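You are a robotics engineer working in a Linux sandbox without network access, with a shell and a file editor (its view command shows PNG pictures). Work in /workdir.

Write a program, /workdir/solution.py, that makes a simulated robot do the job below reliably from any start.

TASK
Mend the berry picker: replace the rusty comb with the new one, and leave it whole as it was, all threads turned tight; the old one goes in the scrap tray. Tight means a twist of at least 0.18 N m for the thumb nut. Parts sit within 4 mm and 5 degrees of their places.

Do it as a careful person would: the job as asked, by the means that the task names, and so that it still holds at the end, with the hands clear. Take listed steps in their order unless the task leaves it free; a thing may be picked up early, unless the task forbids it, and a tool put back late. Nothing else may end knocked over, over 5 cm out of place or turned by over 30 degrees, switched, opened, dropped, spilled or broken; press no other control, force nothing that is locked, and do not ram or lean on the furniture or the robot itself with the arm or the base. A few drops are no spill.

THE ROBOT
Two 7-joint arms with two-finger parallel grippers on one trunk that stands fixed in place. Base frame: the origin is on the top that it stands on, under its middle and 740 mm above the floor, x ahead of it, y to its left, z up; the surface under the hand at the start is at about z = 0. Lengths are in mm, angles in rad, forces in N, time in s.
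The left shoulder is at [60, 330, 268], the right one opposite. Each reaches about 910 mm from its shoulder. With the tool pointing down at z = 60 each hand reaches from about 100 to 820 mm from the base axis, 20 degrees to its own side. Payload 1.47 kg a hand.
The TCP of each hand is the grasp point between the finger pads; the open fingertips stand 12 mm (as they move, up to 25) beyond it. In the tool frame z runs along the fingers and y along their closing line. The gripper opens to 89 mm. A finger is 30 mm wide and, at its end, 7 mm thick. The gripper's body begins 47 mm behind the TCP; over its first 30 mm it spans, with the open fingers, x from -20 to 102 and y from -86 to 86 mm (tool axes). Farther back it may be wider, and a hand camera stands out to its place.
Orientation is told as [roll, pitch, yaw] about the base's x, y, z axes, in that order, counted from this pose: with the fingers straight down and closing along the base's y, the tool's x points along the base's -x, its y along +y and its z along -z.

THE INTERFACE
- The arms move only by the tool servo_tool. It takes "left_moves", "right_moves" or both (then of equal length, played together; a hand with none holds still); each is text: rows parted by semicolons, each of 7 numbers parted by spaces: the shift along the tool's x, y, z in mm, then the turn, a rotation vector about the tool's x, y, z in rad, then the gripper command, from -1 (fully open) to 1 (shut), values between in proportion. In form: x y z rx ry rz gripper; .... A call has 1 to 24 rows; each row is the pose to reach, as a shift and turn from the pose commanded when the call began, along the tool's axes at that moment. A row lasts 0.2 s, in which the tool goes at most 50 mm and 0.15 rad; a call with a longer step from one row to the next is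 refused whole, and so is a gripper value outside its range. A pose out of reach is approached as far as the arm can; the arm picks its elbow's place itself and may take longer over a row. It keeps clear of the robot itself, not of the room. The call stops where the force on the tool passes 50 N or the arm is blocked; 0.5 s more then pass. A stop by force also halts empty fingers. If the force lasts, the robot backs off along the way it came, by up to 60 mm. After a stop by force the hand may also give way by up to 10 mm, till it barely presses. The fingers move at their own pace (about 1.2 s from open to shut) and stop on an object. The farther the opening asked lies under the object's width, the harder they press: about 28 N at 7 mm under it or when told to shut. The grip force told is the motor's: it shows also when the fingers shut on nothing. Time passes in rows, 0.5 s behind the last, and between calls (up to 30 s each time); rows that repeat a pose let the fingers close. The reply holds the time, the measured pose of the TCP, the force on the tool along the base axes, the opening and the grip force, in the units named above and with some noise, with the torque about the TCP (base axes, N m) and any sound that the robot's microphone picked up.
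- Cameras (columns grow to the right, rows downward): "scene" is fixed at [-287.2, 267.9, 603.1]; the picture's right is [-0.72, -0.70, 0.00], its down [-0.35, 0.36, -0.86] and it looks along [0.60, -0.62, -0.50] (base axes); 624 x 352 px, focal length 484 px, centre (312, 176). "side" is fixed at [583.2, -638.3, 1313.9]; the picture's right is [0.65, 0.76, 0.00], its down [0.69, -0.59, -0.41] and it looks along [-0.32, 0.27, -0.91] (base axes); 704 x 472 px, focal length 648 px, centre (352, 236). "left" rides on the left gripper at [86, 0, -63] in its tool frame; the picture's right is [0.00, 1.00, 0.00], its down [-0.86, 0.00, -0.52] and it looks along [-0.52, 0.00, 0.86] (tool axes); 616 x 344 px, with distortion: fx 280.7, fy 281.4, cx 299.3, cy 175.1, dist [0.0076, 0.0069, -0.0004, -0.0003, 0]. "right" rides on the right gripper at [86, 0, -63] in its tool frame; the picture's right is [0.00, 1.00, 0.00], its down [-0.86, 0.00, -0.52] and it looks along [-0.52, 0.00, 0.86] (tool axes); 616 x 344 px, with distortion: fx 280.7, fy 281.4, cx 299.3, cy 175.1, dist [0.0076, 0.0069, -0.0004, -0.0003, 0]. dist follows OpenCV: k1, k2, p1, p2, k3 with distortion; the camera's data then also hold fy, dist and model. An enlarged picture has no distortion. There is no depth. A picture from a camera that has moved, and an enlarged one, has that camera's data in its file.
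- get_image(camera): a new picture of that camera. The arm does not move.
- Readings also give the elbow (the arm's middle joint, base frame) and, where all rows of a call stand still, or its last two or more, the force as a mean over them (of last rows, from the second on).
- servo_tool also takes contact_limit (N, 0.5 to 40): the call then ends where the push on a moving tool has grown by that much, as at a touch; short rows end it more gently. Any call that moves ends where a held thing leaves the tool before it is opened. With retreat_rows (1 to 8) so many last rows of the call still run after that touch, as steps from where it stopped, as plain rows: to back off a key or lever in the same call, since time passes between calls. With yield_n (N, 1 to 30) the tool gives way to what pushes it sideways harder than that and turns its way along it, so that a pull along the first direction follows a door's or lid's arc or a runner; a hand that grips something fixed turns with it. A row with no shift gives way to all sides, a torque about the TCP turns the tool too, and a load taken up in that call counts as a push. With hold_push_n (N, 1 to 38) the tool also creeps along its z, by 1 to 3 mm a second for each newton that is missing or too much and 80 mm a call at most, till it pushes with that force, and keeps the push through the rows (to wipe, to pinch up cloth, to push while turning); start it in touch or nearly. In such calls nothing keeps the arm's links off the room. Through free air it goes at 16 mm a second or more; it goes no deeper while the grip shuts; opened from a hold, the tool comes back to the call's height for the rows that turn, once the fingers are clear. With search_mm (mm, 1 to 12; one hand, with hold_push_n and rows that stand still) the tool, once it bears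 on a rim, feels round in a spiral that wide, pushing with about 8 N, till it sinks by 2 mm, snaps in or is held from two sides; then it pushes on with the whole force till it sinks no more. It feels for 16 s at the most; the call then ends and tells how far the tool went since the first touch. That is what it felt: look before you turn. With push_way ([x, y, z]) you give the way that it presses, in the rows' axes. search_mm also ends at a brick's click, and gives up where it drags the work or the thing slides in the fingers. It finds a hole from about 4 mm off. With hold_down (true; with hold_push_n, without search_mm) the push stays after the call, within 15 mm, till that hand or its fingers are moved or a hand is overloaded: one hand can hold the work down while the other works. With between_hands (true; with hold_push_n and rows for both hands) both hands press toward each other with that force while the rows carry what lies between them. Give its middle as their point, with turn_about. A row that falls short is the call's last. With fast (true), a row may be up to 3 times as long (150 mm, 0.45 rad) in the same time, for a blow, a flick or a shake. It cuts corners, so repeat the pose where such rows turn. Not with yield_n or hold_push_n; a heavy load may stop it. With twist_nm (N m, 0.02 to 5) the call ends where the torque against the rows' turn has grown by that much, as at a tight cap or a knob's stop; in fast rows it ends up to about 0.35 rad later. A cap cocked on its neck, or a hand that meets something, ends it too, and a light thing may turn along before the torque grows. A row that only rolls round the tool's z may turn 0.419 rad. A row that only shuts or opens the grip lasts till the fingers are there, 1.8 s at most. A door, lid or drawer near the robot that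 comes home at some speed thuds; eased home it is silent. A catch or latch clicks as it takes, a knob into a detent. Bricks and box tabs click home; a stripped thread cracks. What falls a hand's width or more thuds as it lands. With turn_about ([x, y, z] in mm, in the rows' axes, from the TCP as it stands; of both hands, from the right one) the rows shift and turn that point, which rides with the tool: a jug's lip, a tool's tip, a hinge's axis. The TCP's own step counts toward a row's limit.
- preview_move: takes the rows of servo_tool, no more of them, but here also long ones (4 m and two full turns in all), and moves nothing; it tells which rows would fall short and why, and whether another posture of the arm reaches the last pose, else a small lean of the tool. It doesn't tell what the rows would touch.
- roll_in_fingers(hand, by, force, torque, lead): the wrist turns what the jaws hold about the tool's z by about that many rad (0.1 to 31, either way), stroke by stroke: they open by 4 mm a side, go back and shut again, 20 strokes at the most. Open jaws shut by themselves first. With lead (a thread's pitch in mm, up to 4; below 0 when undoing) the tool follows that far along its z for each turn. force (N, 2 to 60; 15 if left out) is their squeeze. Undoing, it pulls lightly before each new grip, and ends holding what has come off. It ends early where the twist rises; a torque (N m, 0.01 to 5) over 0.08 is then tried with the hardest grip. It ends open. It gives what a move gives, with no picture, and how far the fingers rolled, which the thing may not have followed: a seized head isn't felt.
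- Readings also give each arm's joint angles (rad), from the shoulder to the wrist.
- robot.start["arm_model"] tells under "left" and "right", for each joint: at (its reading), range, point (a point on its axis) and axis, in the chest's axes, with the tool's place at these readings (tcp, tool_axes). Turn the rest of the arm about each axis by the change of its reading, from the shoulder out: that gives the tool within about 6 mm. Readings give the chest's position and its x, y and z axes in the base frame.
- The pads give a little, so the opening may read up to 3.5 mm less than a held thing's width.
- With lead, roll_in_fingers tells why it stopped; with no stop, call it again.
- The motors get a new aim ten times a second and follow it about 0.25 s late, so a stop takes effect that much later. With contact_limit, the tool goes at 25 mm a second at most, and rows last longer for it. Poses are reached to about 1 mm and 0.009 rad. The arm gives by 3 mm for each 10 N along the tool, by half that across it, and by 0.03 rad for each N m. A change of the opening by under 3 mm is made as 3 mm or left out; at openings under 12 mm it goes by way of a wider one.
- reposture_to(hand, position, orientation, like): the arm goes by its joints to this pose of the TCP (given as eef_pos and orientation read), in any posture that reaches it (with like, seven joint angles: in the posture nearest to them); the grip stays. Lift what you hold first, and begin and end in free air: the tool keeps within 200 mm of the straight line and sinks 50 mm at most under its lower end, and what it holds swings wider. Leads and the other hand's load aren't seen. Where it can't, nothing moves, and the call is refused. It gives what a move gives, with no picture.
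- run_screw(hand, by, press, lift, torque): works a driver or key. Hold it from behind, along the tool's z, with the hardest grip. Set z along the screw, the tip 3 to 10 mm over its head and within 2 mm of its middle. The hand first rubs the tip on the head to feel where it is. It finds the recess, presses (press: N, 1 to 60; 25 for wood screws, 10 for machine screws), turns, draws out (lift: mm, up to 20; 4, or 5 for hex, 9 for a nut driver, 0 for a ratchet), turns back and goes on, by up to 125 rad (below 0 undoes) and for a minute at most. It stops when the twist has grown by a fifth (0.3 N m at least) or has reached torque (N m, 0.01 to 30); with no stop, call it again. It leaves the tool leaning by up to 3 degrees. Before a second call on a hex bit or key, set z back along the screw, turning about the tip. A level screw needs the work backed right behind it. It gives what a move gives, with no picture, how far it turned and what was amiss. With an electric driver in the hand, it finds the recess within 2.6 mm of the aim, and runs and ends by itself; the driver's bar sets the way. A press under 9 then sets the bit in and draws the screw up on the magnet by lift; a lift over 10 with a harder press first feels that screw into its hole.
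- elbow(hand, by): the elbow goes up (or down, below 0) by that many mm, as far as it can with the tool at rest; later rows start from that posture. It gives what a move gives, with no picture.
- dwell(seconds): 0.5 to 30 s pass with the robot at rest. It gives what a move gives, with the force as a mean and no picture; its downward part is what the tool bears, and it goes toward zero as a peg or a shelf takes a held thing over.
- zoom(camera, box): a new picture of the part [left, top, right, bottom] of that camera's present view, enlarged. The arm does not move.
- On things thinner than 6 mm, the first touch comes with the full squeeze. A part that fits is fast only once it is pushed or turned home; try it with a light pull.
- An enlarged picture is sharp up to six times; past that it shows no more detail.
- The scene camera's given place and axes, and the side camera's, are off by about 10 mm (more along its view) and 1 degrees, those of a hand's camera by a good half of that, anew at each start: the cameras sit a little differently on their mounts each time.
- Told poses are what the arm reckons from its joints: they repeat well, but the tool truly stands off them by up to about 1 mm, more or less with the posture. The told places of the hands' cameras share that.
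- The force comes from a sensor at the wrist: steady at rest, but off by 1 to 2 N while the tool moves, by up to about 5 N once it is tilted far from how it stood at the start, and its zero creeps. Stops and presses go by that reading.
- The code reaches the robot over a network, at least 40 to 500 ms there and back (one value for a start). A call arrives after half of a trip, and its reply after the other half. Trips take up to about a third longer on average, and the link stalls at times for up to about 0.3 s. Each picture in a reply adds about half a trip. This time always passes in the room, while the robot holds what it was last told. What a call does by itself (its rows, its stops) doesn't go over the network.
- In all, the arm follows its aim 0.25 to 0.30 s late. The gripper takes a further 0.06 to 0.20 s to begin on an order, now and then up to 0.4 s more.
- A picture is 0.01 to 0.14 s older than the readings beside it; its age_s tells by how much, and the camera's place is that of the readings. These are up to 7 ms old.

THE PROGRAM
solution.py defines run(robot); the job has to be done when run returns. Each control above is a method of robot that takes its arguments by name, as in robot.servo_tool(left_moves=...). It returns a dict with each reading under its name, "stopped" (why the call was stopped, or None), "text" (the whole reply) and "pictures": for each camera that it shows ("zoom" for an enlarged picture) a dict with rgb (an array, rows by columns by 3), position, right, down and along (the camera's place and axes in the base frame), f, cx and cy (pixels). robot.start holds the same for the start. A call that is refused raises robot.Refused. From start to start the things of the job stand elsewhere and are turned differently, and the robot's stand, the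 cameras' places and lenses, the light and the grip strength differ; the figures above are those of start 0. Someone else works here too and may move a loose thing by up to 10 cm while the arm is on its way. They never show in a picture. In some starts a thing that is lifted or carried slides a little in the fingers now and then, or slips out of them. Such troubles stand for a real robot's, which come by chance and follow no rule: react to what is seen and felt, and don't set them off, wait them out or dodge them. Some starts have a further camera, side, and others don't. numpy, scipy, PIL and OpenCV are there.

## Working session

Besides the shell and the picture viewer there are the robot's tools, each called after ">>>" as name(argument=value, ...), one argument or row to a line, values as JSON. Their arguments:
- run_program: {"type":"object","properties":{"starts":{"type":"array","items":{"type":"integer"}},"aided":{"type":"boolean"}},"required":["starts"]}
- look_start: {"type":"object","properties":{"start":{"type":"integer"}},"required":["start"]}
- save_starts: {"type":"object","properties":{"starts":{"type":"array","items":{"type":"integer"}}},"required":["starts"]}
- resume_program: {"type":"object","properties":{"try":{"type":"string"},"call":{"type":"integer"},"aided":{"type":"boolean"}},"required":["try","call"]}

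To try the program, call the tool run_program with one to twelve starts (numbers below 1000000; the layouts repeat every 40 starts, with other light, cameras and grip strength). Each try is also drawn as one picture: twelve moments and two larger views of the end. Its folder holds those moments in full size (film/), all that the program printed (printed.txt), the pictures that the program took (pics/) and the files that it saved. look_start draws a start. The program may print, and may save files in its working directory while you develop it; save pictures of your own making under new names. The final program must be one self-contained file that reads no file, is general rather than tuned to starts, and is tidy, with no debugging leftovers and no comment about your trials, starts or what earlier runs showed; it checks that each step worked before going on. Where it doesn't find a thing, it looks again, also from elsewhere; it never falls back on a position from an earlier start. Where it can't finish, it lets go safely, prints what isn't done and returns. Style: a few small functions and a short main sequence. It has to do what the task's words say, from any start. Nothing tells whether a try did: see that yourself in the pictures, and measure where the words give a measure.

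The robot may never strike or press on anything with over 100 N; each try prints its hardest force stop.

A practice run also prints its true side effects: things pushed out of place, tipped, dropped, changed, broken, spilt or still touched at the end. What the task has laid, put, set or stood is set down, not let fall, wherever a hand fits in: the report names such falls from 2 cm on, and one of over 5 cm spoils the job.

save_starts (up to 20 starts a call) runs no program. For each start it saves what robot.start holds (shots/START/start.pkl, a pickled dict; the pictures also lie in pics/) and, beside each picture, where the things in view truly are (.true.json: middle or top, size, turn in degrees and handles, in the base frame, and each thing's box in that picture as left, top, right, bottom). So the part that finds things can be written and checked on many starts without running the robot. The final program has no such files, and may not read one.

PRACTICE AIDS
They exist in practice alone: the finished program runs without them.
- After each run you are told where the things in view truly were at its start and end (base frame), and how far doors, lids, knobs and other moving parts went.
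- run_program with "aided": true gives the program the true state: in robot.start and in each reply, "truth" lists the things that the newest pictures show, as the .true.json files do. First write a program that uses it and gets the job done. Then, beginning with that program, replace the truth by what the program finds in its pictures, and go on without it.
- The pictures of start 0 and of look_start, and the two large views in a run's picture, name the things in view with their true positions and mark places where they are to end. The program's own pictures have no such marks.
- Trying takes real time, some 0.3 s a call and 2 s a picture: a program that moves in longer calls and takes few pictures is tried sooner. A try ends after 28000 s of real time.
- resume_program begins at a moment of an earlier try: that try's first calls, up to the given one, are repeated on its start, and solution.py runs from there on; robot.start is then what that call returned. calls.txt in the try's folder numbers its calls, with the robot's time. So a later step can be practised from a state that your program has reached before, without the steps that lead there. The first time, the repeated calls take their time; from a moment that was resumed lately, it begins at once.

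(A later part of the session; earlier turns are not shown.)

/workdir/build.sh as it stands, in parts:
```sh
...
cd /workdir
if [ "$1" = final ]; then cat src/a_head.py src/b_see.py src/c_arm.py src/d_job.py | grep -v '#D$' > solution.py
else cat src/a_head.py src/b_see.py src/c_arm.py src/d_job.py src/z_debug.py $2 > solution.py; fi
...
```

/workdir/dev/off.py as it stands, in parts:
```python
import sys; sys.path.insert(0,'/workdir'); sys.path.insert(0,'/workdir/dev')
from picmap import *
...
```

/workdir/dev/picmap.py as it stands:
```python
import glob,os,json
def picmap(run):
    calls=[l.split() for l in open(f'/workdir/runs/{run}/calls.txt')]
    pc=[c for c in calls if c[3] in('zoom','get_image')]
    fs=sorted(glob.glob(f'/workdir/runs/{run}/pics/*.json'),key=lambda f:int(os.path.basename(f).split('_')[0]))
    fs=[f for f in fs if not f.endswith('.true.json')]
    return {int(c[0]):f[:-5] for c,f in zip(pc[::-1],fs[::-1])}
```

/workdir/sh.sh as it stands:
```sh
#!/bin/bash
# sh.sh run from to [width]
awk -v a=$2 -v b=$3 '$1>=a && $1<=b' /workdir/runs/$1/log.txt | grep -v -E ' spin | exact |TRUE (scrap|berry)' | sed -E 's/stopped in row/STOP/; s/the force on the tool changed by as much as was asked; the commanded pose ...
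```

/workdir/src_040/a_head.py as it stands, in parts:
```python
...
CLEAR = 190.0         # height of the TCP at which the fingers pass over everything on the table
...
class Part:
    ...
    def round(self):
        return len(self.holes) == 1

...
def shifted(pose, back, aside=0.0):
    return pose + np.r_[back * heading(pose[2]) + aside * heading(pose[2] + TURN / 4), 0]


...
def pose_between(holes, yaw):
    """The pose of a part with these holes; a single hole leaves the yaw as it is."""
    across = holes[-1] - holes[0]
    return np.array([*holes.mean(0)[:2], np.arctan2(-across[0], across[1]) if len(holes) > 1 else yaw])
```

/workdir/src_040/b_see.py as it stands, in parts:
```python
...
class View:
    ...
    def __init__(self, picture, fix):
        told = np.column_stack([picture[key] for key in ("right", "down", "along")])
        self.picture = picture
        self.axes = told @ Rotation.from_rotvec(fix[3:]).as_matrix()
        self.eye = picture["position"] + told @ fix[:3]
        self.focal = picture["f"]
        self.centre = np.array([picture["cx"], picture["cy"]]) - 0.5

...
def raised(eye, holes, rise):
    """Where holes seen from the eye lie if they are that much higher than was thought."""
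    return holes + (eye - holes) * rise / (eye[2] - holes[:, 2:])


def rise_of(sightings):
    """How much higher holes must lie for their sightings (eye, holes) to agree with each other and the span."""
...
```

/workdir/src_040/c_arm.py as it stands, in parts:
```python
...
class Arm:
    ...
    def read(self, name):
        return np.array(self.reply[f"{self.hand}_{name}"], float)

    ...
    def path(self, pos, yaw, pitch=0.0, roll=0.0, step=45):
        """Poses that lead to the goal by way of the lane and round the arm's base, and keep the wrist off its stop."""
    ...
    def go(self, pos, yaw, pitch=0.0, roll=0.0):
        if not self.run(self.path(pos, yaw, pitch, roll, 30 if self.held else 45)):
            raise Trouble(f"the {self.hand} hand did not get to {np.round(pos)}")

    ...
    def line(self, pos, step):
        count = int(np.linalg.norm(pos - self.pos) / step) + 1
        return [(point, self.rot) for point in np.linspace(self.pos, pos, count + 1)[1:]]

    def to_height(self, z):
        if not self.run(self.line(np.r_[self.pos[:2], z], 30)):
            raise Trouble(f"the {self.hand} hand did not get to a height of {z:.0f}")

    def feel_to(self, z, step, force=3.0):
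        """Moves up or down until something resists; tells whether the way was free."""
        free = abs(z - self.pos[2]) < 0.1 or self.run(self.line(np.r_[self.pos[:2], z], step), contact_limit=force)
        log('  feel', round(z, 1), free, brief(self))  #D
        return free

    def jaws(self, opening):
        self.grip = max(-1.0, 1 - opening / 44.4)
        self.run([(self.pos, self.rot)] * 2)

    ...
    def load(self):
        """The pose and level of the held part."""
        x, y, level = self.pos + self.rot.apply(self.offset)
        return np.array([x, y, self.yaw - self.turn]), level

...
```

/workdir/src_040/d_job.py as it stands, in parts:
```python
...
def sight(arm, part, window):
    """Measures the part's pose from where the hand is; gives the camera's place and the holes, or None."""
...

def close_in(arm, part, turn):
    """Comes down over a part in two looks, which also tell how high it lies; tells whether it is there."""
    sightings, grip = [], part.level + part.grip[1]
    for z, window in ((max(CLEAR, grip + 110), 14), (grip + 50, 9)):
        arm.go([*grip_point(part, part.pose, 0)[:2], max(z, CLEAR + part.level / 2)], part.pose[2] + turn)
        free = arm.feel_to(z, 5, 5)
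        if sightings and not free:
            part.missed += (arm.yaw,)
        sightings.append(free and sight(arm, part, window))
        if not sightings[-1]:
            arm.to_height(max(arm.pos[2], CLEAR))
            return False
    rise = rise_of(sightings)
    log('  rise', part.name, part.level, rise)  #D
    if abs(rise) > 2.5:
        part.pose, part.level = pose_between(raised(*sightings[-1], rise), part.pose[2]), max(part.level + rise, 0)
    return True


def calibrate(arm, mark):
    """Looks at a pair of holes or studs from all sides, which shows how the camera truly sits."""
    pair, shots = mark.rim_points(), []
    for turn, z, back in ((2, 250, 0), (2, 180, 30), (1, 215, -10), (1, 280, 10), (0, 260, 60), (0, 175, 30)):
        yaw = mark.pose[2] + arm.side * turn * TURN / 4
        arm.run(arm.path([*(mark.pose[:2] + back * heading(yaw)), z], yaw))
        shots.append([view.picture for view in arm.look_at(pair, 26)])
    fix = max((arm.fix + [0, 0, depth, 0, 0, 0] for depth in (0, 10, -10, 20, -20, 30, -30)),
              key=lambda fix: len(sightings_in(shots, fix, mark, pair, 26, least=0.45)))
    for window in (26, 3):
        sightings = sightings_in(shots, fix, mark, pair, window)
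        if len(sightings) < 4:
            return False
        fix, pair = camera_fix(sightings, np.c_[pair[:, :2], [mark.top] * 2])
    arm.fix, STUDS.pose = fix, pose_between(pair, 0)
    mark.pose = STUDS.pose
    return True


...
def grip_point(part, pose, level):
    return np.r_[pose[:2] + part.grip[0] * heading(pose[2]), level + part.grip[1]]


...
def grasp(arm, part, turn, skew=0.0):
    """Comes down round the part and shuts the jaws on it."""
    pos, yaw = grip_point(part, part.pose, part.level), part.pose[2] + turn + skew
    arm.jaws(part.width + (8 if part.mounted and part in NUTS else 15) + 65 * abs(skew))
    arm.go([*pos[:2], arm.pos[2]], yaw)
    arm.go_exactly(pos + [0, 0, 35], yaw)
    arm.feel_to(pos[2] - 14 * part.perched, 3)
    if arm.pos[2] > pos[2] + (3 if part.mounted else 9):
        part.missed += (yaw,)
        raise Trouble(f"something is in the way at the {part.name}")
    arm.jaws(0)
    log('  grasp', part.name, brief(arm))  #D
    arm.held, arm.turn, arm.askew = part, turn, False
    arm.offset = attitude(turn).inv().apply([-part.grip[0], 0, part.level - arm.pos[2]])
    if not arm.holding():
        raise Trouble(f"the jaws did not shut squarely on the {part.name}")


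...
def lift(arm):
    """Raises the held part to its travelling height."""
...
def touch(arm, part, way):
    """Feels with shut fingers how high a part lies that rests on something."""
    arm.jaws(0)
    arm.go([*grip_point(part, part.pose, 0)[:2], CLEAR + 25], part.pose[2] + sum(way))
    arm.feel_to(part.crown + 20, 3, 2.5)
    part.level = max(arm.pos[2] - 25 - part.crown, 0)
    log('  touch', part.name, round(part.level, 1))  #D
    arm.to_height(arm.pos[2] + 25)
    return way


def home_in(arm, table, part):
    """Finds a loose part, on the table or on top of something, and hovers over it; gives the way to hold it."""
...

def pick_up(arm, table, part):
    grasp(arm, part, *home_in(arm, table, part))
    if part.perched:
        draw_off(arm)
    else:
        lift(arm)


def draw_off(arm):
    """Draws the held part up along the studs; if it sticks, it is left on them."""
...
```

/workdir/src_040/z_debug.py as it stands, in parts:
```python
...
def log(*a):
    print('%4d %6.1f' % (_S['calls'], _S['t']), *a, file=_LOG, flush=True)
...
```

```bash
cd /workdir && cat > dev/pm.py <<'E'
import sys,cv2,numpy as np,json
sys.path.insert(0,'/workdir/dev')
from picmap import picmap
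run,a,b=sys.argv[1],int(sys.argv[2]),int(sys.argv[3]); size=int(sys.argv[4]) if len(sys.argv)>4 else 200
m=picmap(run); T=[]
times={int(l.split()[0]):l.split()[1] for l in open(f'/workdir/runs/{run}/calls.txt')}
for c in sorted(m):
    if a<=c<=b:
        im=cv2.imread(m[c]+'.png'); j=json.load(open(m[c]+'.json')); h,w=im.shape[:2]; s=size/max(h,w); im=cv2.resize(im,None,fx=s,fy=s,interpolation=cv2.INTER_AREA)
        t=np.zeros((size,size,3),np.uint8); t[:im.shape[0],:im.shape[1]]=im[:size,:size]
        cv2.putText(t,f'{c} {times[c]}',(3,12),0,.45,(0,255,255),1)
        p=j.get('position') or j.get('camera',{}).get('position')
        cv2.putText(t,str([round(x) for x in p]),(3,size-5),0,.4,(255,255,0),1); T.append(t)
cols=1500//size
while len(T)%cols: T.append(0*T[0])
cv2.imwrite('/workdir/dev/m.png',np.vstack([np.hstack(T[i:i+cols]) for i in range(0,len(T),cols)]))
E
python3 dev/pm.py 040_start220 46 380 166; cp dev/m.png dev/m220.png; awk '$2>860{print $1; exit}' runs/040_start217/calls.txt; python3 dev/pm.py 040_start217 350 742 150
```

```text
406
```

View /workdir/dev/m220.png

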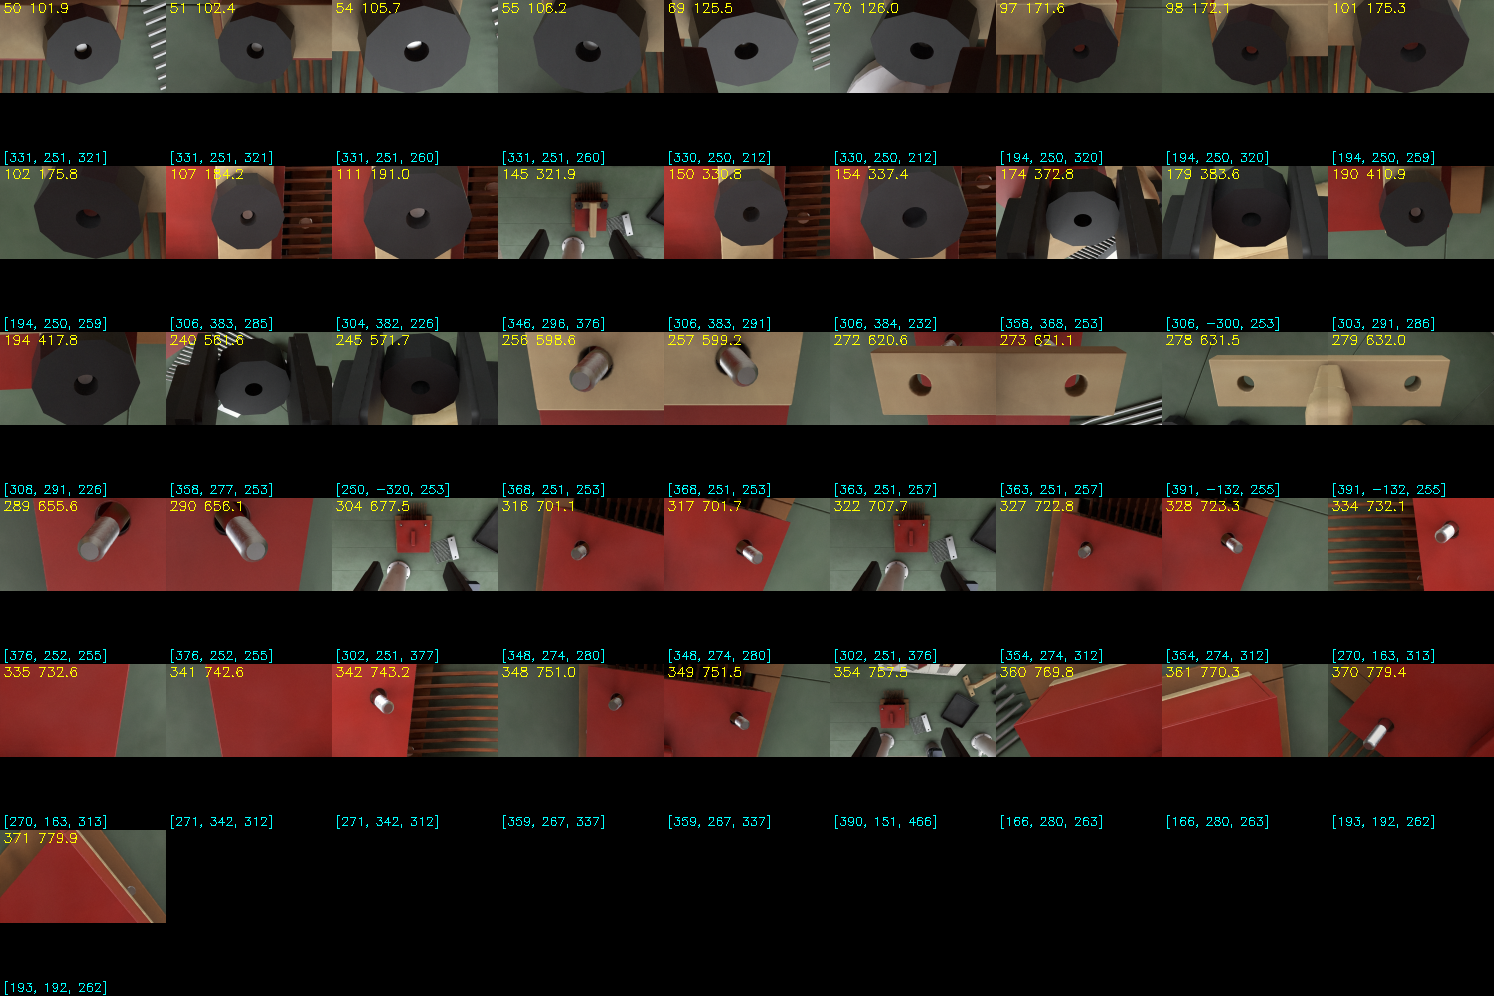

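View /workdir/dev/m.png

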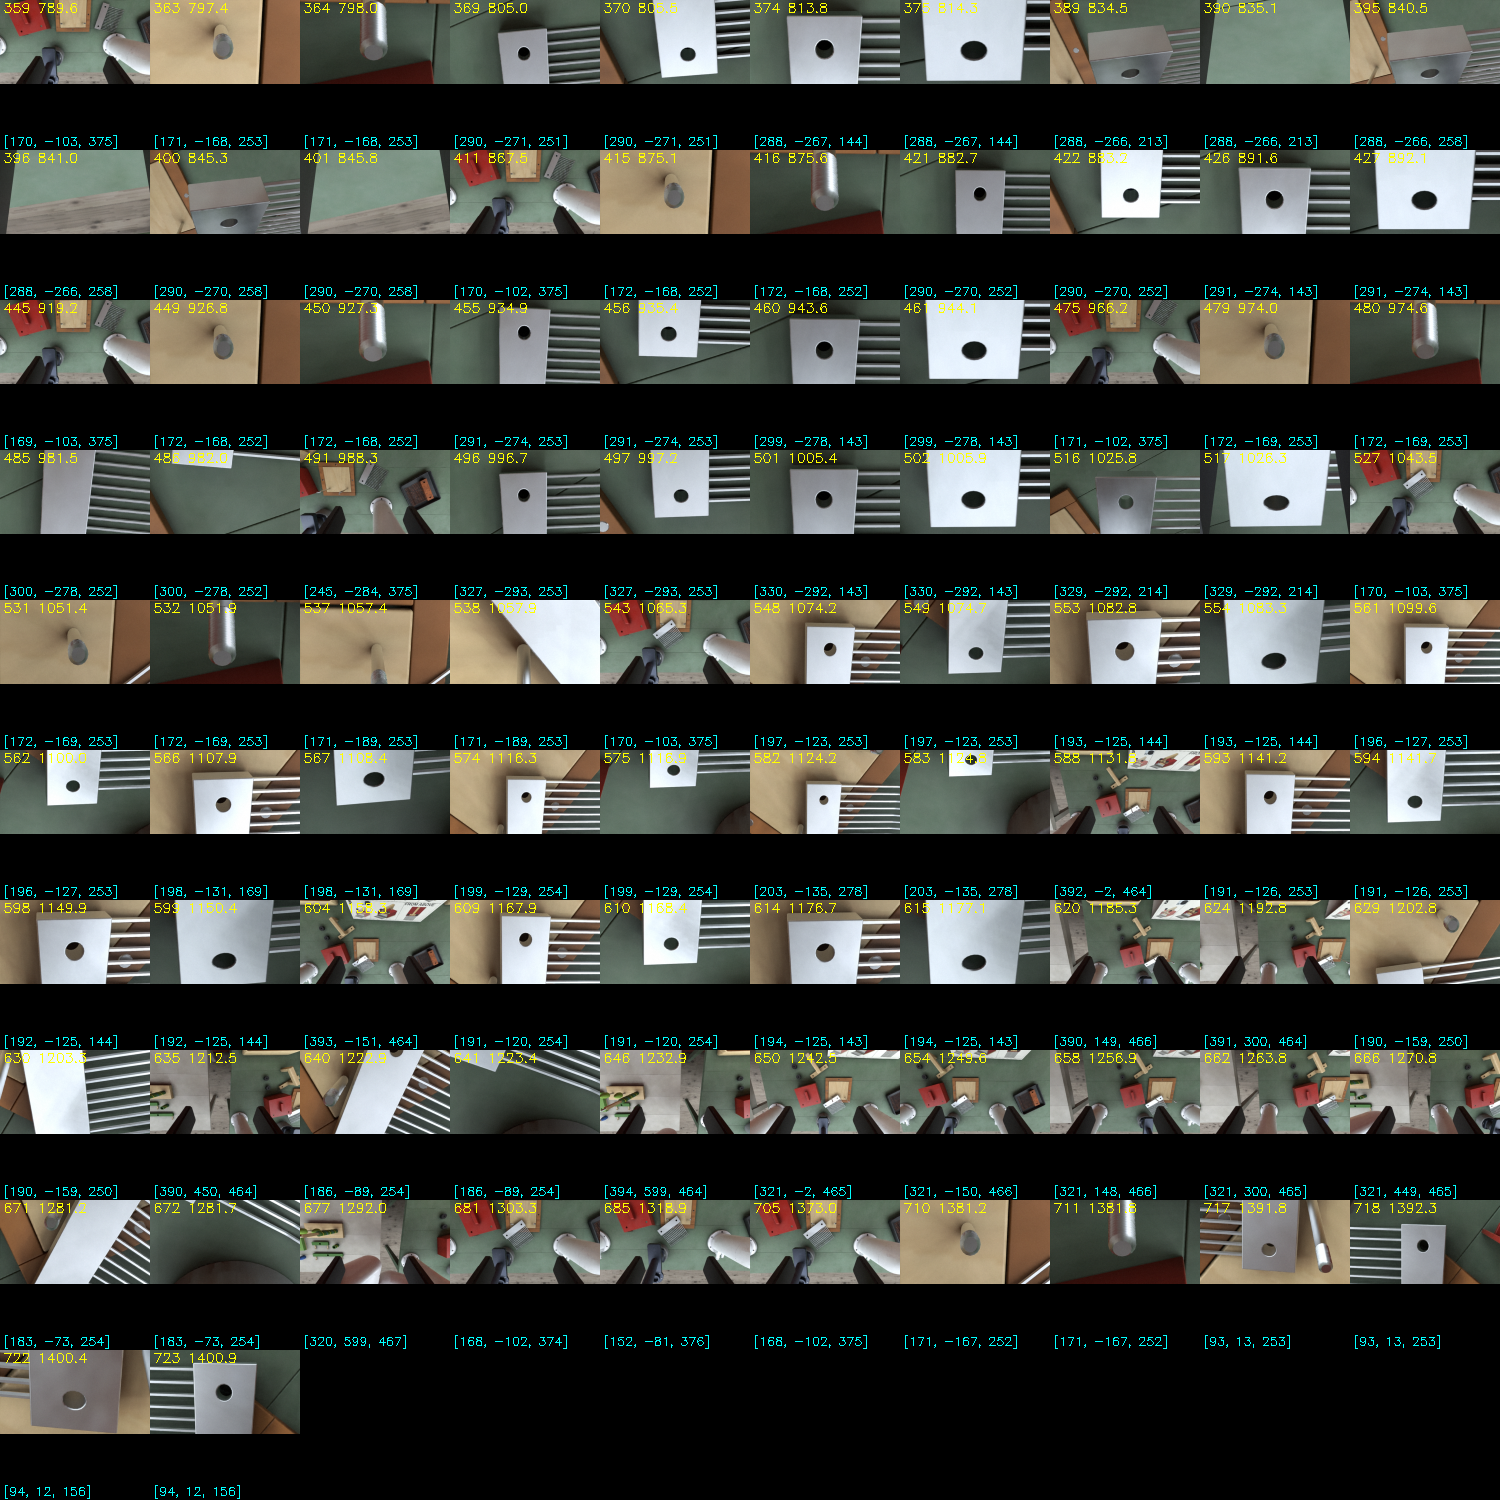

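```bash
cd /workdir && ls runs | awk -F'start' '{if ($2%40==17 || $2%40==20) print}'; ./sh.sh 030_start57 310 356 220; python3 dev/pm.py 040_start217 330 412 370; sed -n 325,412p runs/040_start217/calls.txt | tr '\n' ';'
```

```text
017_start17
030_start57
033_start100
038_start100
040_start217
040_start220
 311 606.1 holes new comb 0.47 [[0.25 0.21] [0.3 0.23]] None None
 312 607.1 TRUE new comb (127.0 -115.0 97.0) -90.0 56
 313 608.0 TRUE new comb (127.0 -115.0 91.0) -90.0 56
 315 609.8 TRUE new comb (128.0 -116.0 91.0) -90.0 56
 319 615.2 TRUE new comb (128.0 -115.0 82.0) -90.0 56
 319 615.2 feel 122.5 True [167.7 -100.4 122.3] [0.0 -0.006 1.568] F[-0.1 -0.3 -1.6] w32.4 g27.9 
 320 617.0 TRUE new comb (127.0 -115.0 73.0) -88.0 47
 320 617.0 TRUE picker sole (180.0 -72.0 59.0) -131.0 0
 320 617.0 stop left [167.8 -102.5 111.6] [0.005 0.005 1.571] F[-0.2 -0.3 -1.5] w32.4 g28.3 STOP 6 (left hand): 
 321 618.0 TRUE new comb (128.0 -113.0 73.0) -88.0 47
 321 618.0 TRUE picker sole (180.0 -71.0 59.0) -132.0 0
 321 618.0 feel 53.0 False [168.0 -100.9 112.2] [0.0 -0.007 1.571] F[0.3 -0.6 -1.6] w32.4 g27.8 
 322 619.6 TRUE new comb (127.0 -113.0 91.0) -88.0 47
 322 619.6 feel 130.0 True [167.2 -100.8 129.9] [0.0 -0.007 1.571] F[0.1 -0.4 -1.5] w32.4 g27.9 
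 323 620.5 TRUE new comb (127.0 -113.0 112.0) -88.0 47
 323 620.5 TRUE picker sole (179.0 -70.0 59.0) -133.0 0
 327 622.6 holes new comb 0.47 [[0.2 0.2] [0.25 0.22]] None None
 328 625.4 TRUE new comb (205.0 -281.0 112.0) -19.0 47
 332 627.5 holes new comb 0.47 [[0.19 0.18] [0.19 0.18]] None None
 333 633.2 TRUE new comb (197.0 -278.0 23.0) -19.0 14
 334 634.5 TRUE new comb (194.0 -280.0 7.0) -19.0 0
 334 634.5 stop left [207.3 -238.3 41.3] [0.007 -0.002 2.778] F[0.2 -1.0 0.0] w0.0 g22.4 STOP 4 (left hand): the held thing left the tool; the commanded pose is now the measured one
 335 635.6 feel 41.0 False [207.6 -238.5 40.8] [0.007 -0.002 2.778] F[0.1 -0.3 0.1] w0.0 g23.3 
 335 635.6 TROUBLE the new comb has slipped out [207.6 -238.5 40.8] [0.007 -0.002 2.778] F[0.1 -0.3 0.1] w0.0 g23.3 
 340 645.1 on studs new comb [(0.96 [36.44 -136.51 1.18]) (0.84 [57.44 -193.51 5.9]) (0.76 [27.44 -223.51 5.11]) (0.69 [-20.56 -196.51 3.54])]
 341 645.1 way new comb 1.57 0
 345 653.1 holes studs 0.35 [[0.25 0.23] [0.23 0.23]] None None
 349 655.2 holes studs 0.35 [[0.28 0.26] [0.25 0.24]] None None
 353 657.6 holes studs 0.35 [[0.22 0.21] [0.28 0.24]] None None
 353 657.6 TROUBLE the studs are not to be seen [167.6 -50.7 190.1] [0.002 -0.005 1.565] F[0.0 -0.3 -0.1] w41.2 g0.0 
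325 737.8 s get_image;326 740.7 s preview_move;327 744.1 s servo_tool;328 745.5 s dwell;329 745.9 s zoom;330 746.4 s zoom;331 747.0 s preview_move;332 748.9 s servo_tool;333 751.7 s servo_tool;334 753.0 s dwell;335 753.4 s zoom;336 753.9 s zoom;337 755.2 s servo_tool;338 760.5 s servo_tool;339 761.8 s dwell;340 762.2 s zoom;341 762.7 s zoom;342 764.5 s servo_tool;343 765.7 s servo_tool;344 766.7 s servo_tool;345 768.0 s dwell;346 769.1 s servo_tool;347 770.4 s dwell;348 771.5 s servo_tool;349 772.9 s dwell;350 776.2 s servo_tool;351 777.9 s servo_tool;352 779.8 s servo_tool;353 781.2 s dwell;354 783.2 s servo_tool;355 784.8 s servo_tool;356 785.9 s servo_tool;357 788.0 s servo_tool;358 789.3 s dwell;359 789.6 s get_image;360 792.5 s preview_move;361 795.7 s servo_tool;362 797.1 s dwell;363 797.4 s zoom;364 798.0 s zoom;365 798.5 s preview_move;366 800.4 s servo_tool;367 803.3 s servo_tool;368 804.6 s dwell;369 805.0 s zoom;370 805.5 s zoom;371 806.8 s servo_tool;372 812.1 s servo_tool;373 813.4 s dwell;374 813.8 s zoom;375 814.3 s zoom;376 815.9 s servo_tool;377 817.1 s servo_tool;378 818.2 s servo_tool;379 819.5 s dwell;380 820.6 s servo_tool;381 822.0 s dwell;382 823.0 s servo_tool;383 824.4 s dwell;384 827.7 s servo_tool;385 829.5 s servo_tool;386 831.4 s servo_tool;387 832.8 s dwell;388 834.2 s dwell;389 834.5 s zoom;390 835.1 s zoom;391 836.5 s servo_tool;392 837.6 s servo_tool;393 838.9 s dwell;394 840.2 s dwell;395 840.5 s zoom;396 841.0 s zoom;397 842.3 s servo_tool;398 843.7 s dwell;399 845.0 s dwell;400 845.3 s zoom;401 845.8 s zoom;402 851.7 s servo_tool;403 855.6 s servo_tool;404 857.0 s servo_tool;405 858.3 s dwell;406 860.4 s servo_tool;407 862.6 s servo_tool;408 863.7 s servo_tool;409 865.8 s servo_tool;410 867.1 s dwell;411 867.5 s get_image;412 870.1 s preview_move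;
```

View /workdir/dev/m.png

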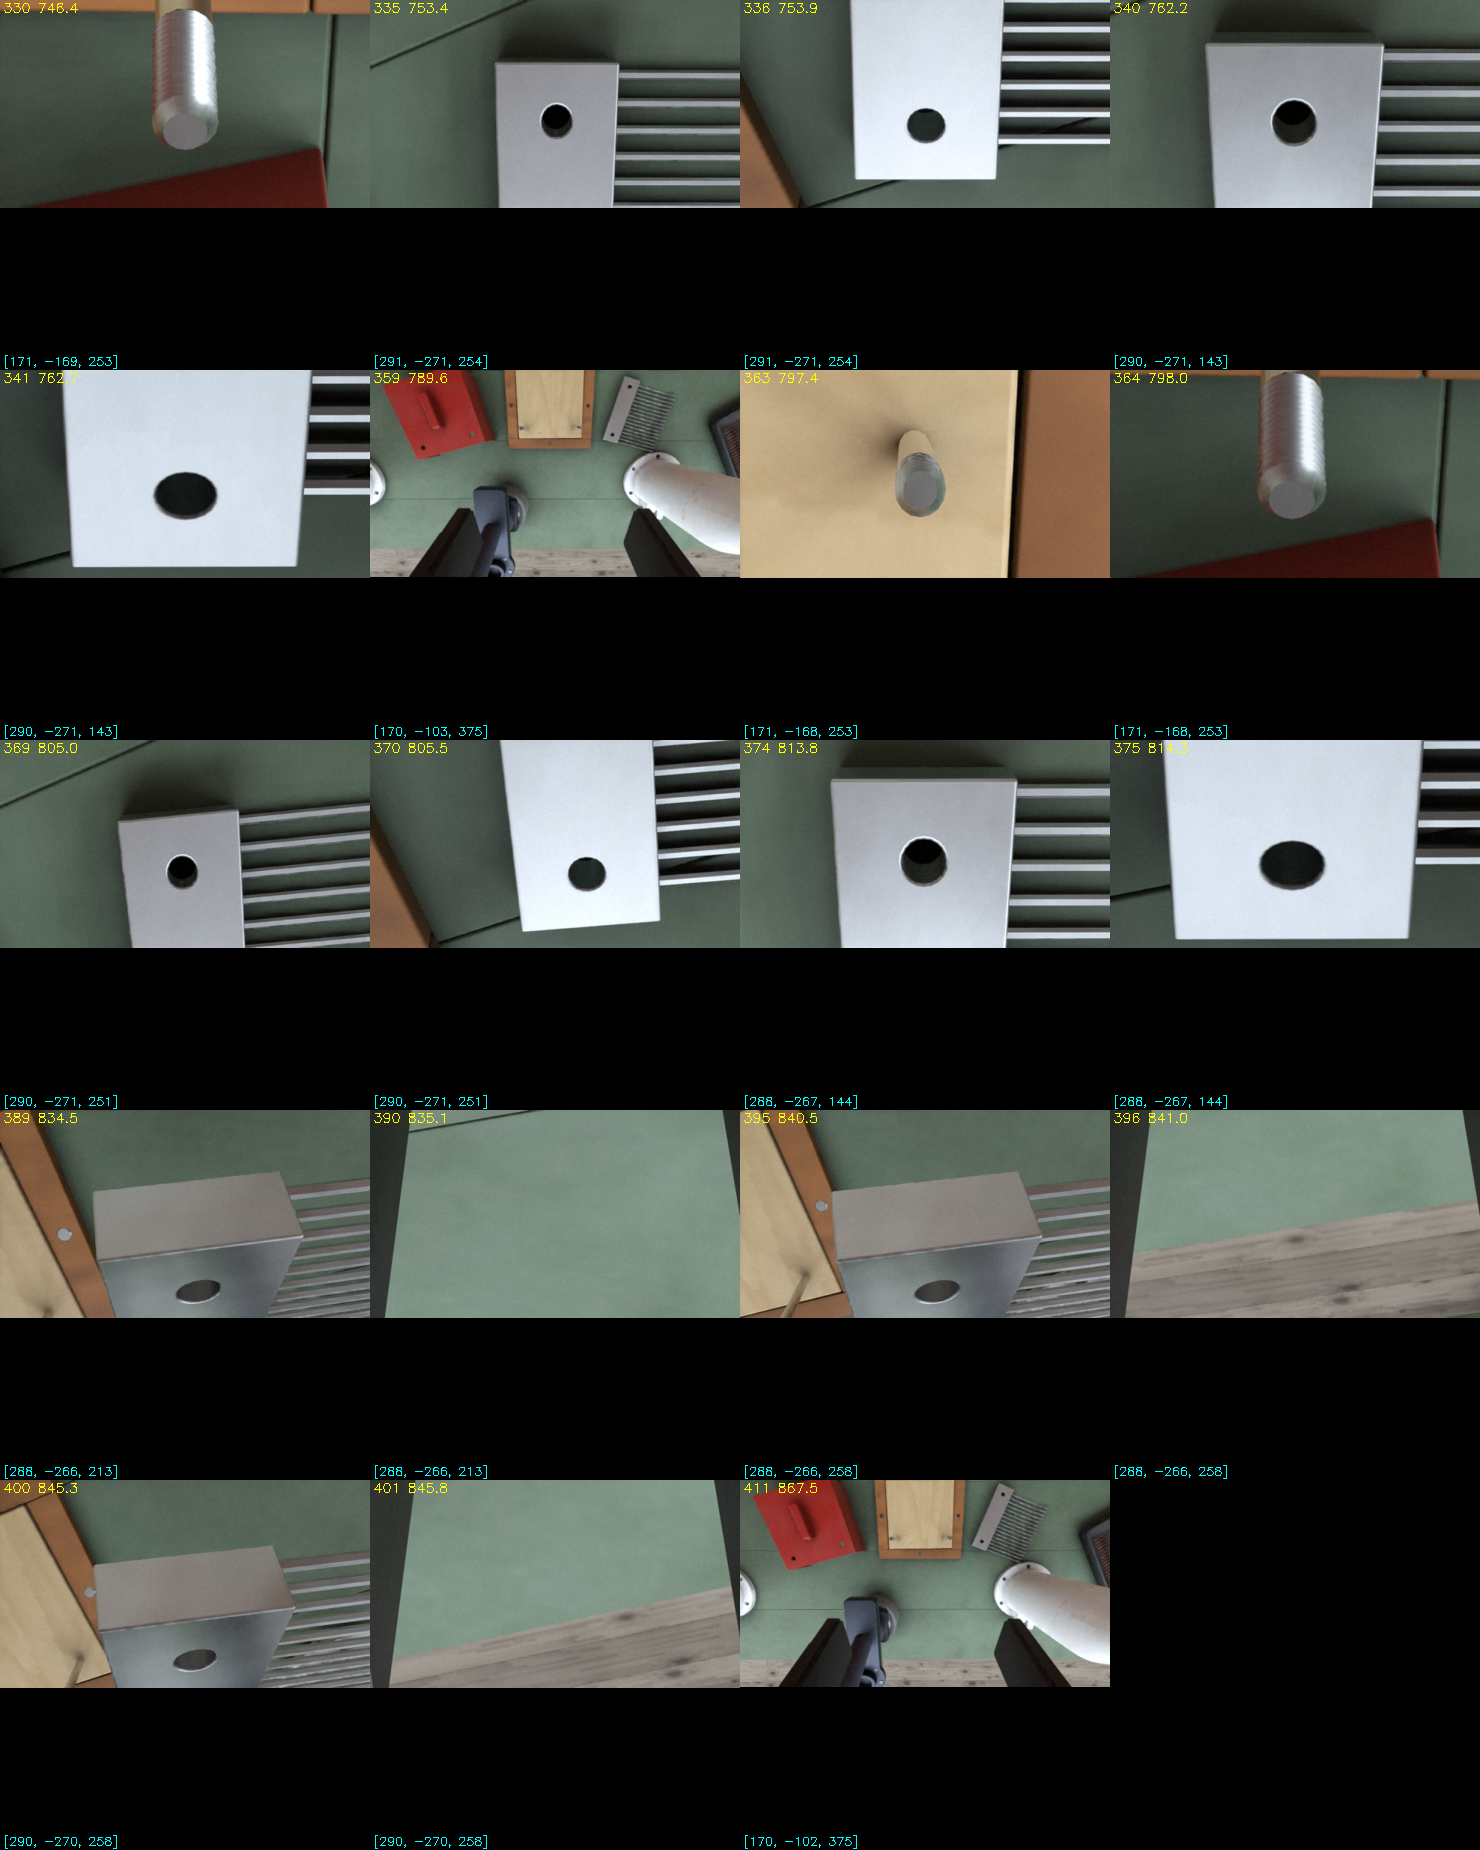

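```bash
cd /workdir && ./sh.sh 030_start57 290 312 200; python3 - <<'E'
import json,glob,pickle,numpy as np
for s in range(40):
    d=None
    for f in glob.glob(f'/workdir/shots/{s}/pics/*.true.json'):
        t=json.load(open(f)); t=t if isinstance(t,list) else t.get('things',t)
        for x in t:
            if x['name']=='new comb' and 'centre' in x: d=x
    if not d: print(s,'none'); continue
    st=pickle.load(open(f'/workdir/shots/{s}/start.pkl','rb'))
    sh=np.array([st['arm_model'][h]['point'][0][:2] for h in('left','right')])
    a=np.radians(d['yaw']+90); h=np.array([np.cos(a),np.sin(a)]); n=np.array([-h[1],h[0]]); c=np.array(d['centre'][:2])
    pts=np.array([c+u*h+v*n for u in np.linspace(-58,58,9) for v in np.linspace(-1,1,9)*(60 if u>25 else 50)])
    dist=np.linalg.norm(pts[:,None]-sh,axis=2).min(0)
    print(s,c,d['yaw'],sh.round().tolist(),dist.round(),np.linalg.norm(c-sh,axis=1).round(),'<<' if dist.min()<115 else '')
E
```

```text
 291 584.1 holes new comb 0.74 [[0.78 0.18] [0.7 0.17]] [[0.0 -0.25] [0.12 -0.38]] 91.84
 291 584.1 rise new comb 0.0 -0.25
 298 593.1 feel 31.0 True [207.3 -238.9 31.9] [0.002 -0.005 2.782] F[0.2 -0.8 -0.1] w47.6 g0.0 
 299 594.7 TRUE new comb (194.0 -278.0 7.0) -21.0 0
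 299 594.7 grasp new comb [207.3 -239.0 31.9] [0.002 -0.005 2.78] F[-0.1 -0.7 -0.1] w32.0 g28.3 
 300 596.4 TRUE new comb (201.0 -279.0 112.0) -22.0 34
 301 597.4 TRUE new comb (201.0 -278.0 112.0) -22.0 34
 304 598.5 holes new comb 0.47 [[0.32 0.26] [0.19 0.17]] None None
 305 600.3 TRUE new comb (212.0 -142.0 112.0) -16.0 38
 305 600.3 TRUE picker sole (212.0 -102.0 61.0) -93.0 4
 306 602.9 TRUE new comb (173.0 -116.0 111.0) -90.0 56
 306 602.9 TRUE picker sole (183.0 -80.0 59.0) -129.0 0
 307 604.0 TRUE new comb (127.0 -116.0 111.0) -90.0 56
 307 604.0 TRUE picker sole (182.0 -78.0 59.0) -130.0 0
 308 605.0 TRUE new comb (128.0 -116.0 111.0) -89.0 56
 311 606.1 holes new comb 0.47 [[0.25 0.21] [0.3 0.23]] None None
 312 607.1 TRUE new comb (127.0 -115.0 97.0) -90.0 56
0 [ 307. -287.] -89.0 [[60.0, 330.0], [60.0, -330.0]] [598. 190.] [665. 251.] 
1 [181.  65.] -9.0 [[60.0, 330.0], [60.0, -330.0]] [211. 351.] [291. 413.] 
2 [ 314. -296.] 117.0 [[60.0, 330.0], [60.0, -330.0]] [619. 185.] [676. 256.] 
3 [214.  70.] 89.0 [[60.0, 330.0], [60.0, -330.0]] [221. 354.] [302. 429.] 
4 [228.  88.] -99.0 [[60.0, 330.0], [60.0, -330.0]] [218. 391.] [295. 450.] 
5 [240.  55.] -159.0 [[60.0, 330.0], [60.0, -330.0]] [264. 342.] [329. 425.] 
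6 [389. 100.] -81.0 [[60.0, 330.0], [60.0, -330.0]] [325. 465.] [401. 541.] 
7 [226.  70.] 140.0 [[60.0, 330.0], [60.0, -330.0]] [247. 362.] [308. 433.] 
8 [ 218. -264.] 166.0 [[60.0, 330.0], [60.0, -330.0]] [540.  89.] [615. 171.] <<
9 [121.  57.] -1.0 [[60.0, 330.0], [60.0, -330.0]] [214. 330.] [280. 392.] 
10 [179.  95.] -2.0 [[60.0, 330.0], [60.0, -330.0]] [185. 375.] [263. 441.] 
11 [176.  64.] 39.0 [[60.0, 330.0], [60.0, -330.0]] [222. 337.] [290. 411.] 
12 [172.  83.] 106.0 [[60.0, 330.0], [60.0, -330.0]] [208. 347.] [271. 428.] 
13 [307.  81.] -33.0 [[60.0, 330.0], [60.0, -330.0]] [283. 421.] [351. 480.] 
14 [ 257. -315.] 107.0 [[60.0, 330.0], [60.0, -330.0]] [615. 135.] [674. 198.] 
15 [ 294. -286.] -100.0 [[60.0, 330.0], [60.0, -330.0]] [587. 168.] [659. 238.] 
16 [ 198. -284.] -71.0 [[60.0, 330.0], [60.0, -330.0]] [566.  87.] [629. 145.] <<
17 [ 195. -277.] -20.0 [[60.0, 330.0], [60.0, -330.0]] [541.  70.] [622. 145.] <<
18 [ 256. -269.] 119.0 [[60.0, 330.0], [60.0, -330.0]] [572. 143.] [630. 205.] 
19 [ 237. -278.] 33.0 [[60.0, 330.0], [60.0, -330.0]] [562. 117.] [633. 184.] 
20 [182.  90.] -160.0 [[60.0, 330.0], [60.0, -330.0]] [209. 355.] [269. 437.] 
21 [130.  91.] 73.0 [[60.0, 330.0], [60.0, -330.0]] [168. 373.] [249. 427.] 
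22 [135.  76.] 95.0 [[60.0, 330.0], [60.0, -330.0]] [200. 342.] [265. 413.] 
23 [174.  69.] -49.0 [[60.0, 330.0], [60.0, -330.0]] [214. 339.] [285. 415.] 
24 [ 248. -267.] -67.0 [[60.0, 330.0], [60.0, -330.0]] [563. 140.] [626. 198.] 
25 [ 232. -297.] 153.0 [[60.0, 330.0], [60.0, -330.0]] [574.  93.] [650. 175.] <<
26 [ 269. -283.] -128.0 [[60.0, 330.0], [60.0, -330.0]] [572. 139.] [648. 214.] 
27 [ 238. -298.] -160.0 [[60.0, 330.0], [60.0, -330.0]] [593. 128.] [653. 181.] 
28 [ 307. -339.] -41.0 [[60.0, 330.0], [60.0, -330.0]] [633. 172.] [713. 247.] 
29 [208.  28.] -35.0 [[60.0, 330.0], [60.0, -330.0]] [257. 322.] [336. 387.] 
30 [ 351. -266.] -5.0 [[60.0, 330.0], [60.0, -330.0]] [583. 236.] [663. 298.] 
31 [ 240. -304.] -153.0 [[60.0, 330.0], [60.0, -330.0]] [594. 122.] [659. 182.] 
32 [ 242. -327.] -55.0 [[60.0, 330.0], [60.0, -330.0]] [607. 106.] [682. 182.] <<
33 [ 272. -316.] 143.0 [[60.0, 330.0], [60.0, -330.0]] [606. 129.] [680. 212.] 
34 [ 217. -300.] 51.0 [[60.0, 330.0], [60.0, -330.0]] [567.  77.] [649. 160.] <<
35 [181.  65.] 99.0 [[60.0, 330.0], [60.0, -330.0]] [222. 335.] [291. 413.] 
36 [ 257. -291.] -45.0 [[60.0, 330.0], [60.0, -330.0]] [572. 125.] [651. 201.] 
37 [ 245. -262.] -18.0 [[60.0, 330.0], [60.0, -330.0]] [538. 123.] [620. 197.] 
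38 [ 223. -266.] 178.0 [[60.0, 330.0], [60.0, -330.0]] [548. 101.] [618. 175.] <<
39 [ 228. -286.] -70.0 [[60.0, 330.0], [60.0, -330.0]] [576. 115.] [638. 174.] <<
```

```bash
cd /workdir && sed -n 683,742p runs/040_start217/calls.txt | tr '\n' ';'; ls runs/040_start217/film; python3 dev/pm.py 040_start217 680 742 500
```

```text
683 1317.3 s servo_tool;684 1318.6 s dwell;685 1318.9 s get_image;686 1332.9 s preview_move;687 1335.4 s servo_tool;688 1337.9 s servo_tool;689 1343.6 s servo_tool;690 1349.2 s servo_tool;691 1351.9 s servo_tool;692 1353.3 s dwell;693 1354.3 s servo_tool;694 1356.2 s servo_tool;695 1357.3 s servo_tool;696 1358.4 s servo_tool;697 1359.7 s dwell;698 1362.9 s servo_tool;699 1364.3 s dwell;700 1365.6 s servo_tool;701 1367.7 s servo_tool;702 1368.8 s servo_tool;703 1371.3 s servo_tool;704 1372.6 s dwell;705 1373.0 s get_image;706 1375.8 s preview_move;707 1376.1 s preview_move;708 1379.4 s servo_tool;709 1380.8 s dwell;710 1381.2 s zoom;711 1381.8 s zoom;712 1382.3 s preview_move;713 1384.2 s servo_tool;714 1388.8 s servo_tool;715 1390.1 s servo_tool;716 1391.5 s dwell;717 1391.8 s zoom;718 1392.3 s zoom;719 1393.6 s servo_tool;720 1398.7 s servo_tool;721 1400.1 s dwell;722 1400.4 s zoom;723 1400.9 s zoom;724 1403.2 s servo_tool;725 1404.7 s servo_tool;726 1409.8 s servo_tool;727 1411.2 s dwell;728 1412.2 s servo_tool;729 1414.2 s servo_tool;730 1415.2 s servo_tool;731 1416.3 s servo_tool;732 1417.7 s dwell;733 1418.8 s servo_tool;734 1420.2 s dwell;735 1421.3 s servo_tool;736 1422.6 s dwell;737 1426.9 s servo_tool;738 1429.0 s servo_tool;739 1430.7 s servo_tool;740 1436.3 s servo_tool;741 1439.0 s servo_tool;742 1440.2 s servo_tool;00_0s.png
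01_38s.png
02_109s.png
03_158s.png
04_236s.png
05_332s.png
06_509s.png
07_704s.png
08_873s.png
09_1024s.png
10_1267s.png
11_1440s.png
```

View /workdir/dev/m.png

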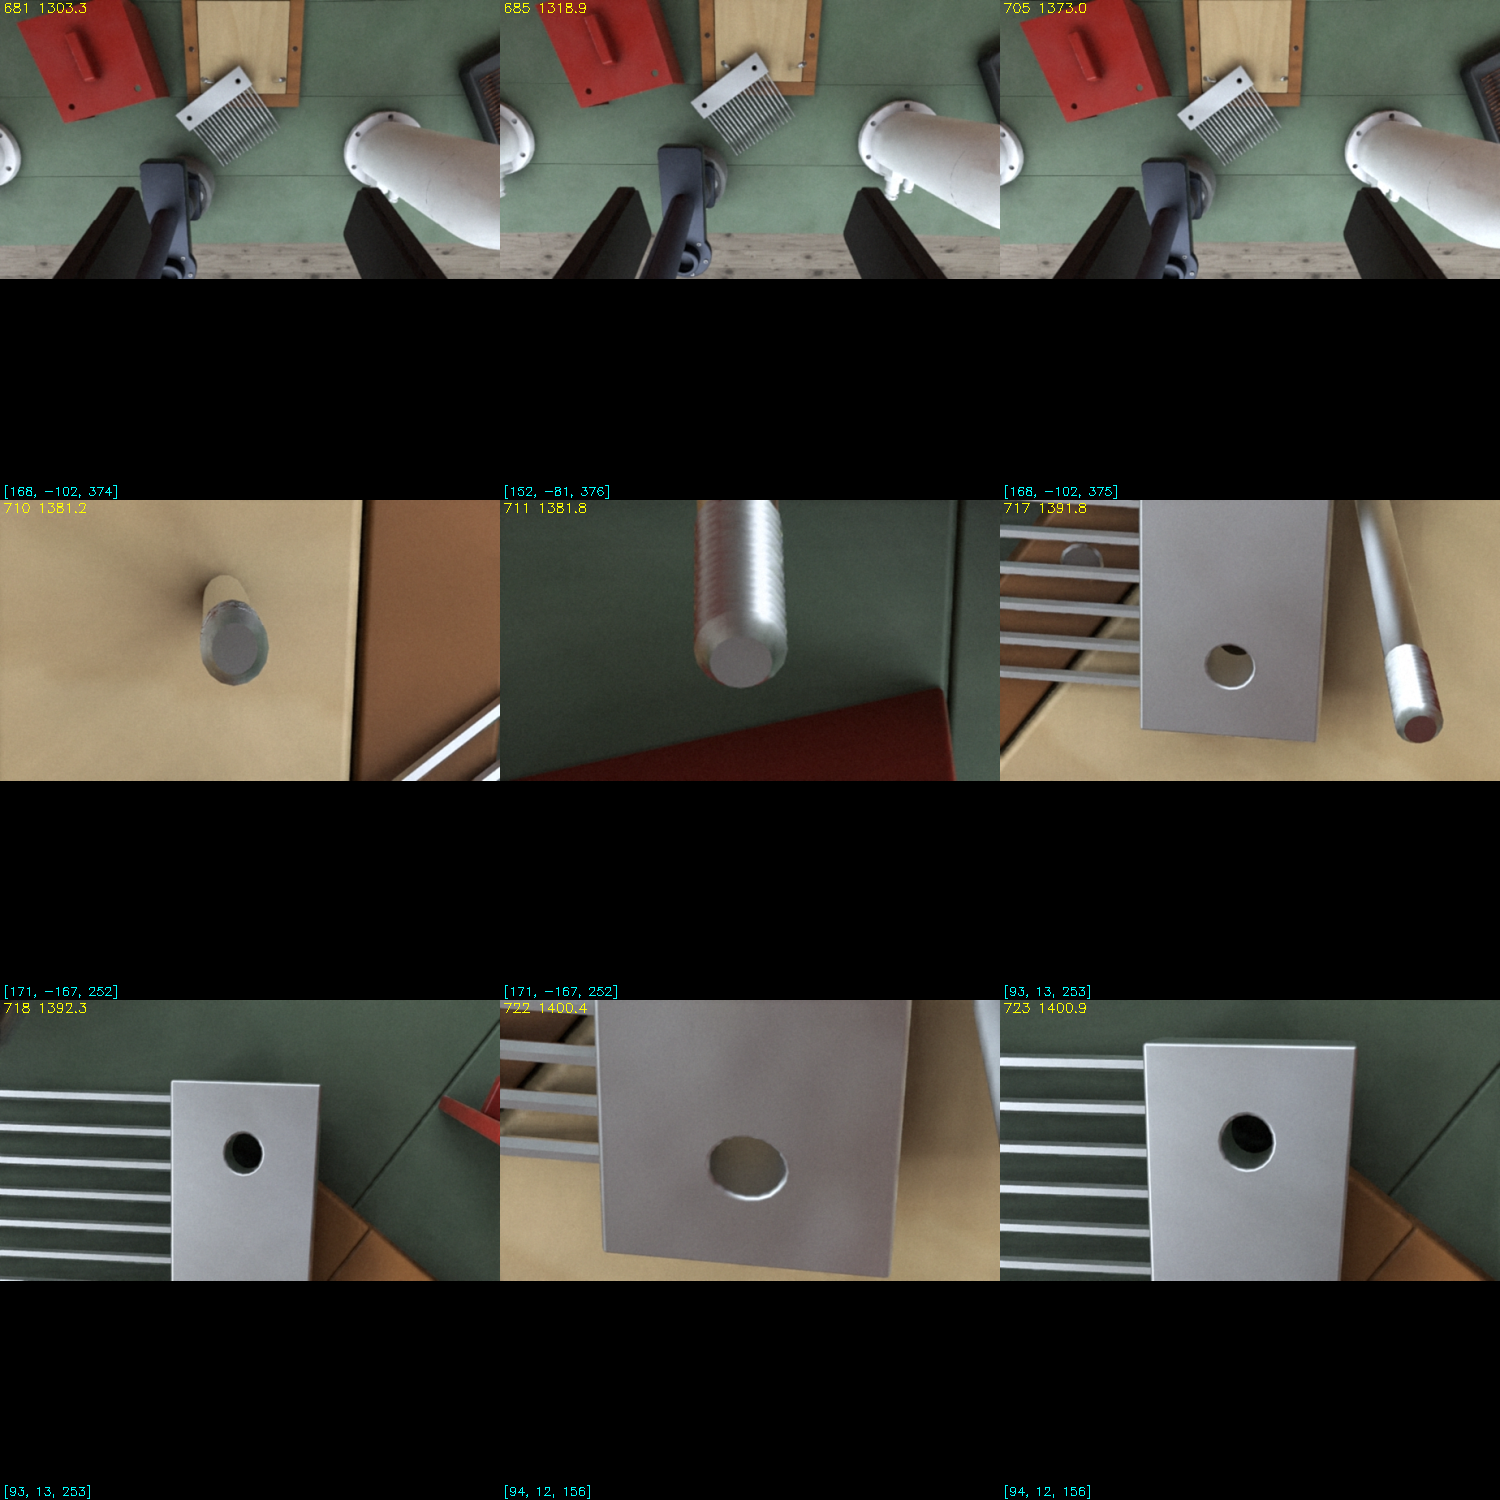

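```bash
cd /workdir && python3 - <<'E'
def sub(f,a,b):
    s=open(f).read(); assert s.count(a)==1,(f,a,s.count(a)); open(f,'w').write(s.replace(a,b))
sub('src/d_job.py','''    arm.jaws(0)
    arm.go([*grip_point(part, part.pose, 0)[:2], CLEAR + 25], part.pose[2] + sum(way))
''','''    arm.go([*grip_point(part, part.pose, 0)[:2], CLEAR + 25], part.pose[2] + sum(way))
    arm.jaws(0)
''')
sub('src/d_job.py','''def pick_up(arm, table, part):
    grasp(arm, part, *home_in(arm, table, part))
    if part.perched:
        draw_off(arm)
    else:
        lift(arm)
''','''def back_away(arm, part):
    """Takes a part that lies at the foot of an arm out from under its overhang."""
    for base in arm.shoulder * [[1, 1], [1, -1]]:
        away = shifted(part.pose, part.middle)[:2] - base
        short = part.radius + 95 - np.linalg.norm(away)
        if short > 0:
            arm.to_height(arm.pos[2] + 30)
            arm.run(arm.line(arm.pos + np.r_[short * away / np.linalg.norm(away), 0], 15))


def pick_up(arm, table, part):
    grasp(arm, part, *home_in(arm, table, part))
    if part.perched:
        draw_off(arm)
    else:
        back_away(arm, part)
        lift(arm)
''')
s=open('src/d_job.py').read()
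i,j=s.index('def close_in'),s.index('def calibrate')
s=s[:i]+'''def close_in(arm, part, turn):
    """Comes down over a part in two looks, which also tell how high it lies; tells whether it is there."""
    sightings = []
    for lowest, above, window, doubt in ((CLEAR, 110, 14, 5), (0, 50, 9, 2.5)):
        z = max(lowest, part.level + part.grip[1] + above)
        arm.go([*grip_point(part, part.pose, 0)[:2], max(z, CLEAR + part.level / 2)], part.pose[2] + turn)
        free = arm.feel_to(z, 5, 5)
        if sightings and not free:
            part.missed += (arm.yaw,)
        sightings.append(free and sight(arm, part, window))
        if not sightings[-1]:
            arm.to_height(max(arm.pos[2], CLEAR))
            return False
        rise = max(rise_of(sightings), -part.level)
        log('  rise', part.name, part.level, rise)  #D
        if abs(rise) > doubt:
            sightings = [(eye, raised(eye, holes, rise)) for eye, holes in sightings]
            part.pose, part.level = pose_between(sightings[-1][1], part.pose[2]), part.level + rise
    return True


'''+s[j:]
open('src/d_job.py','w').write(s)
E
echo "_CAP = 112" > dev/cap.py; ./build.sh dev dev/cap.py
```

```text
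1247 solution.py
```

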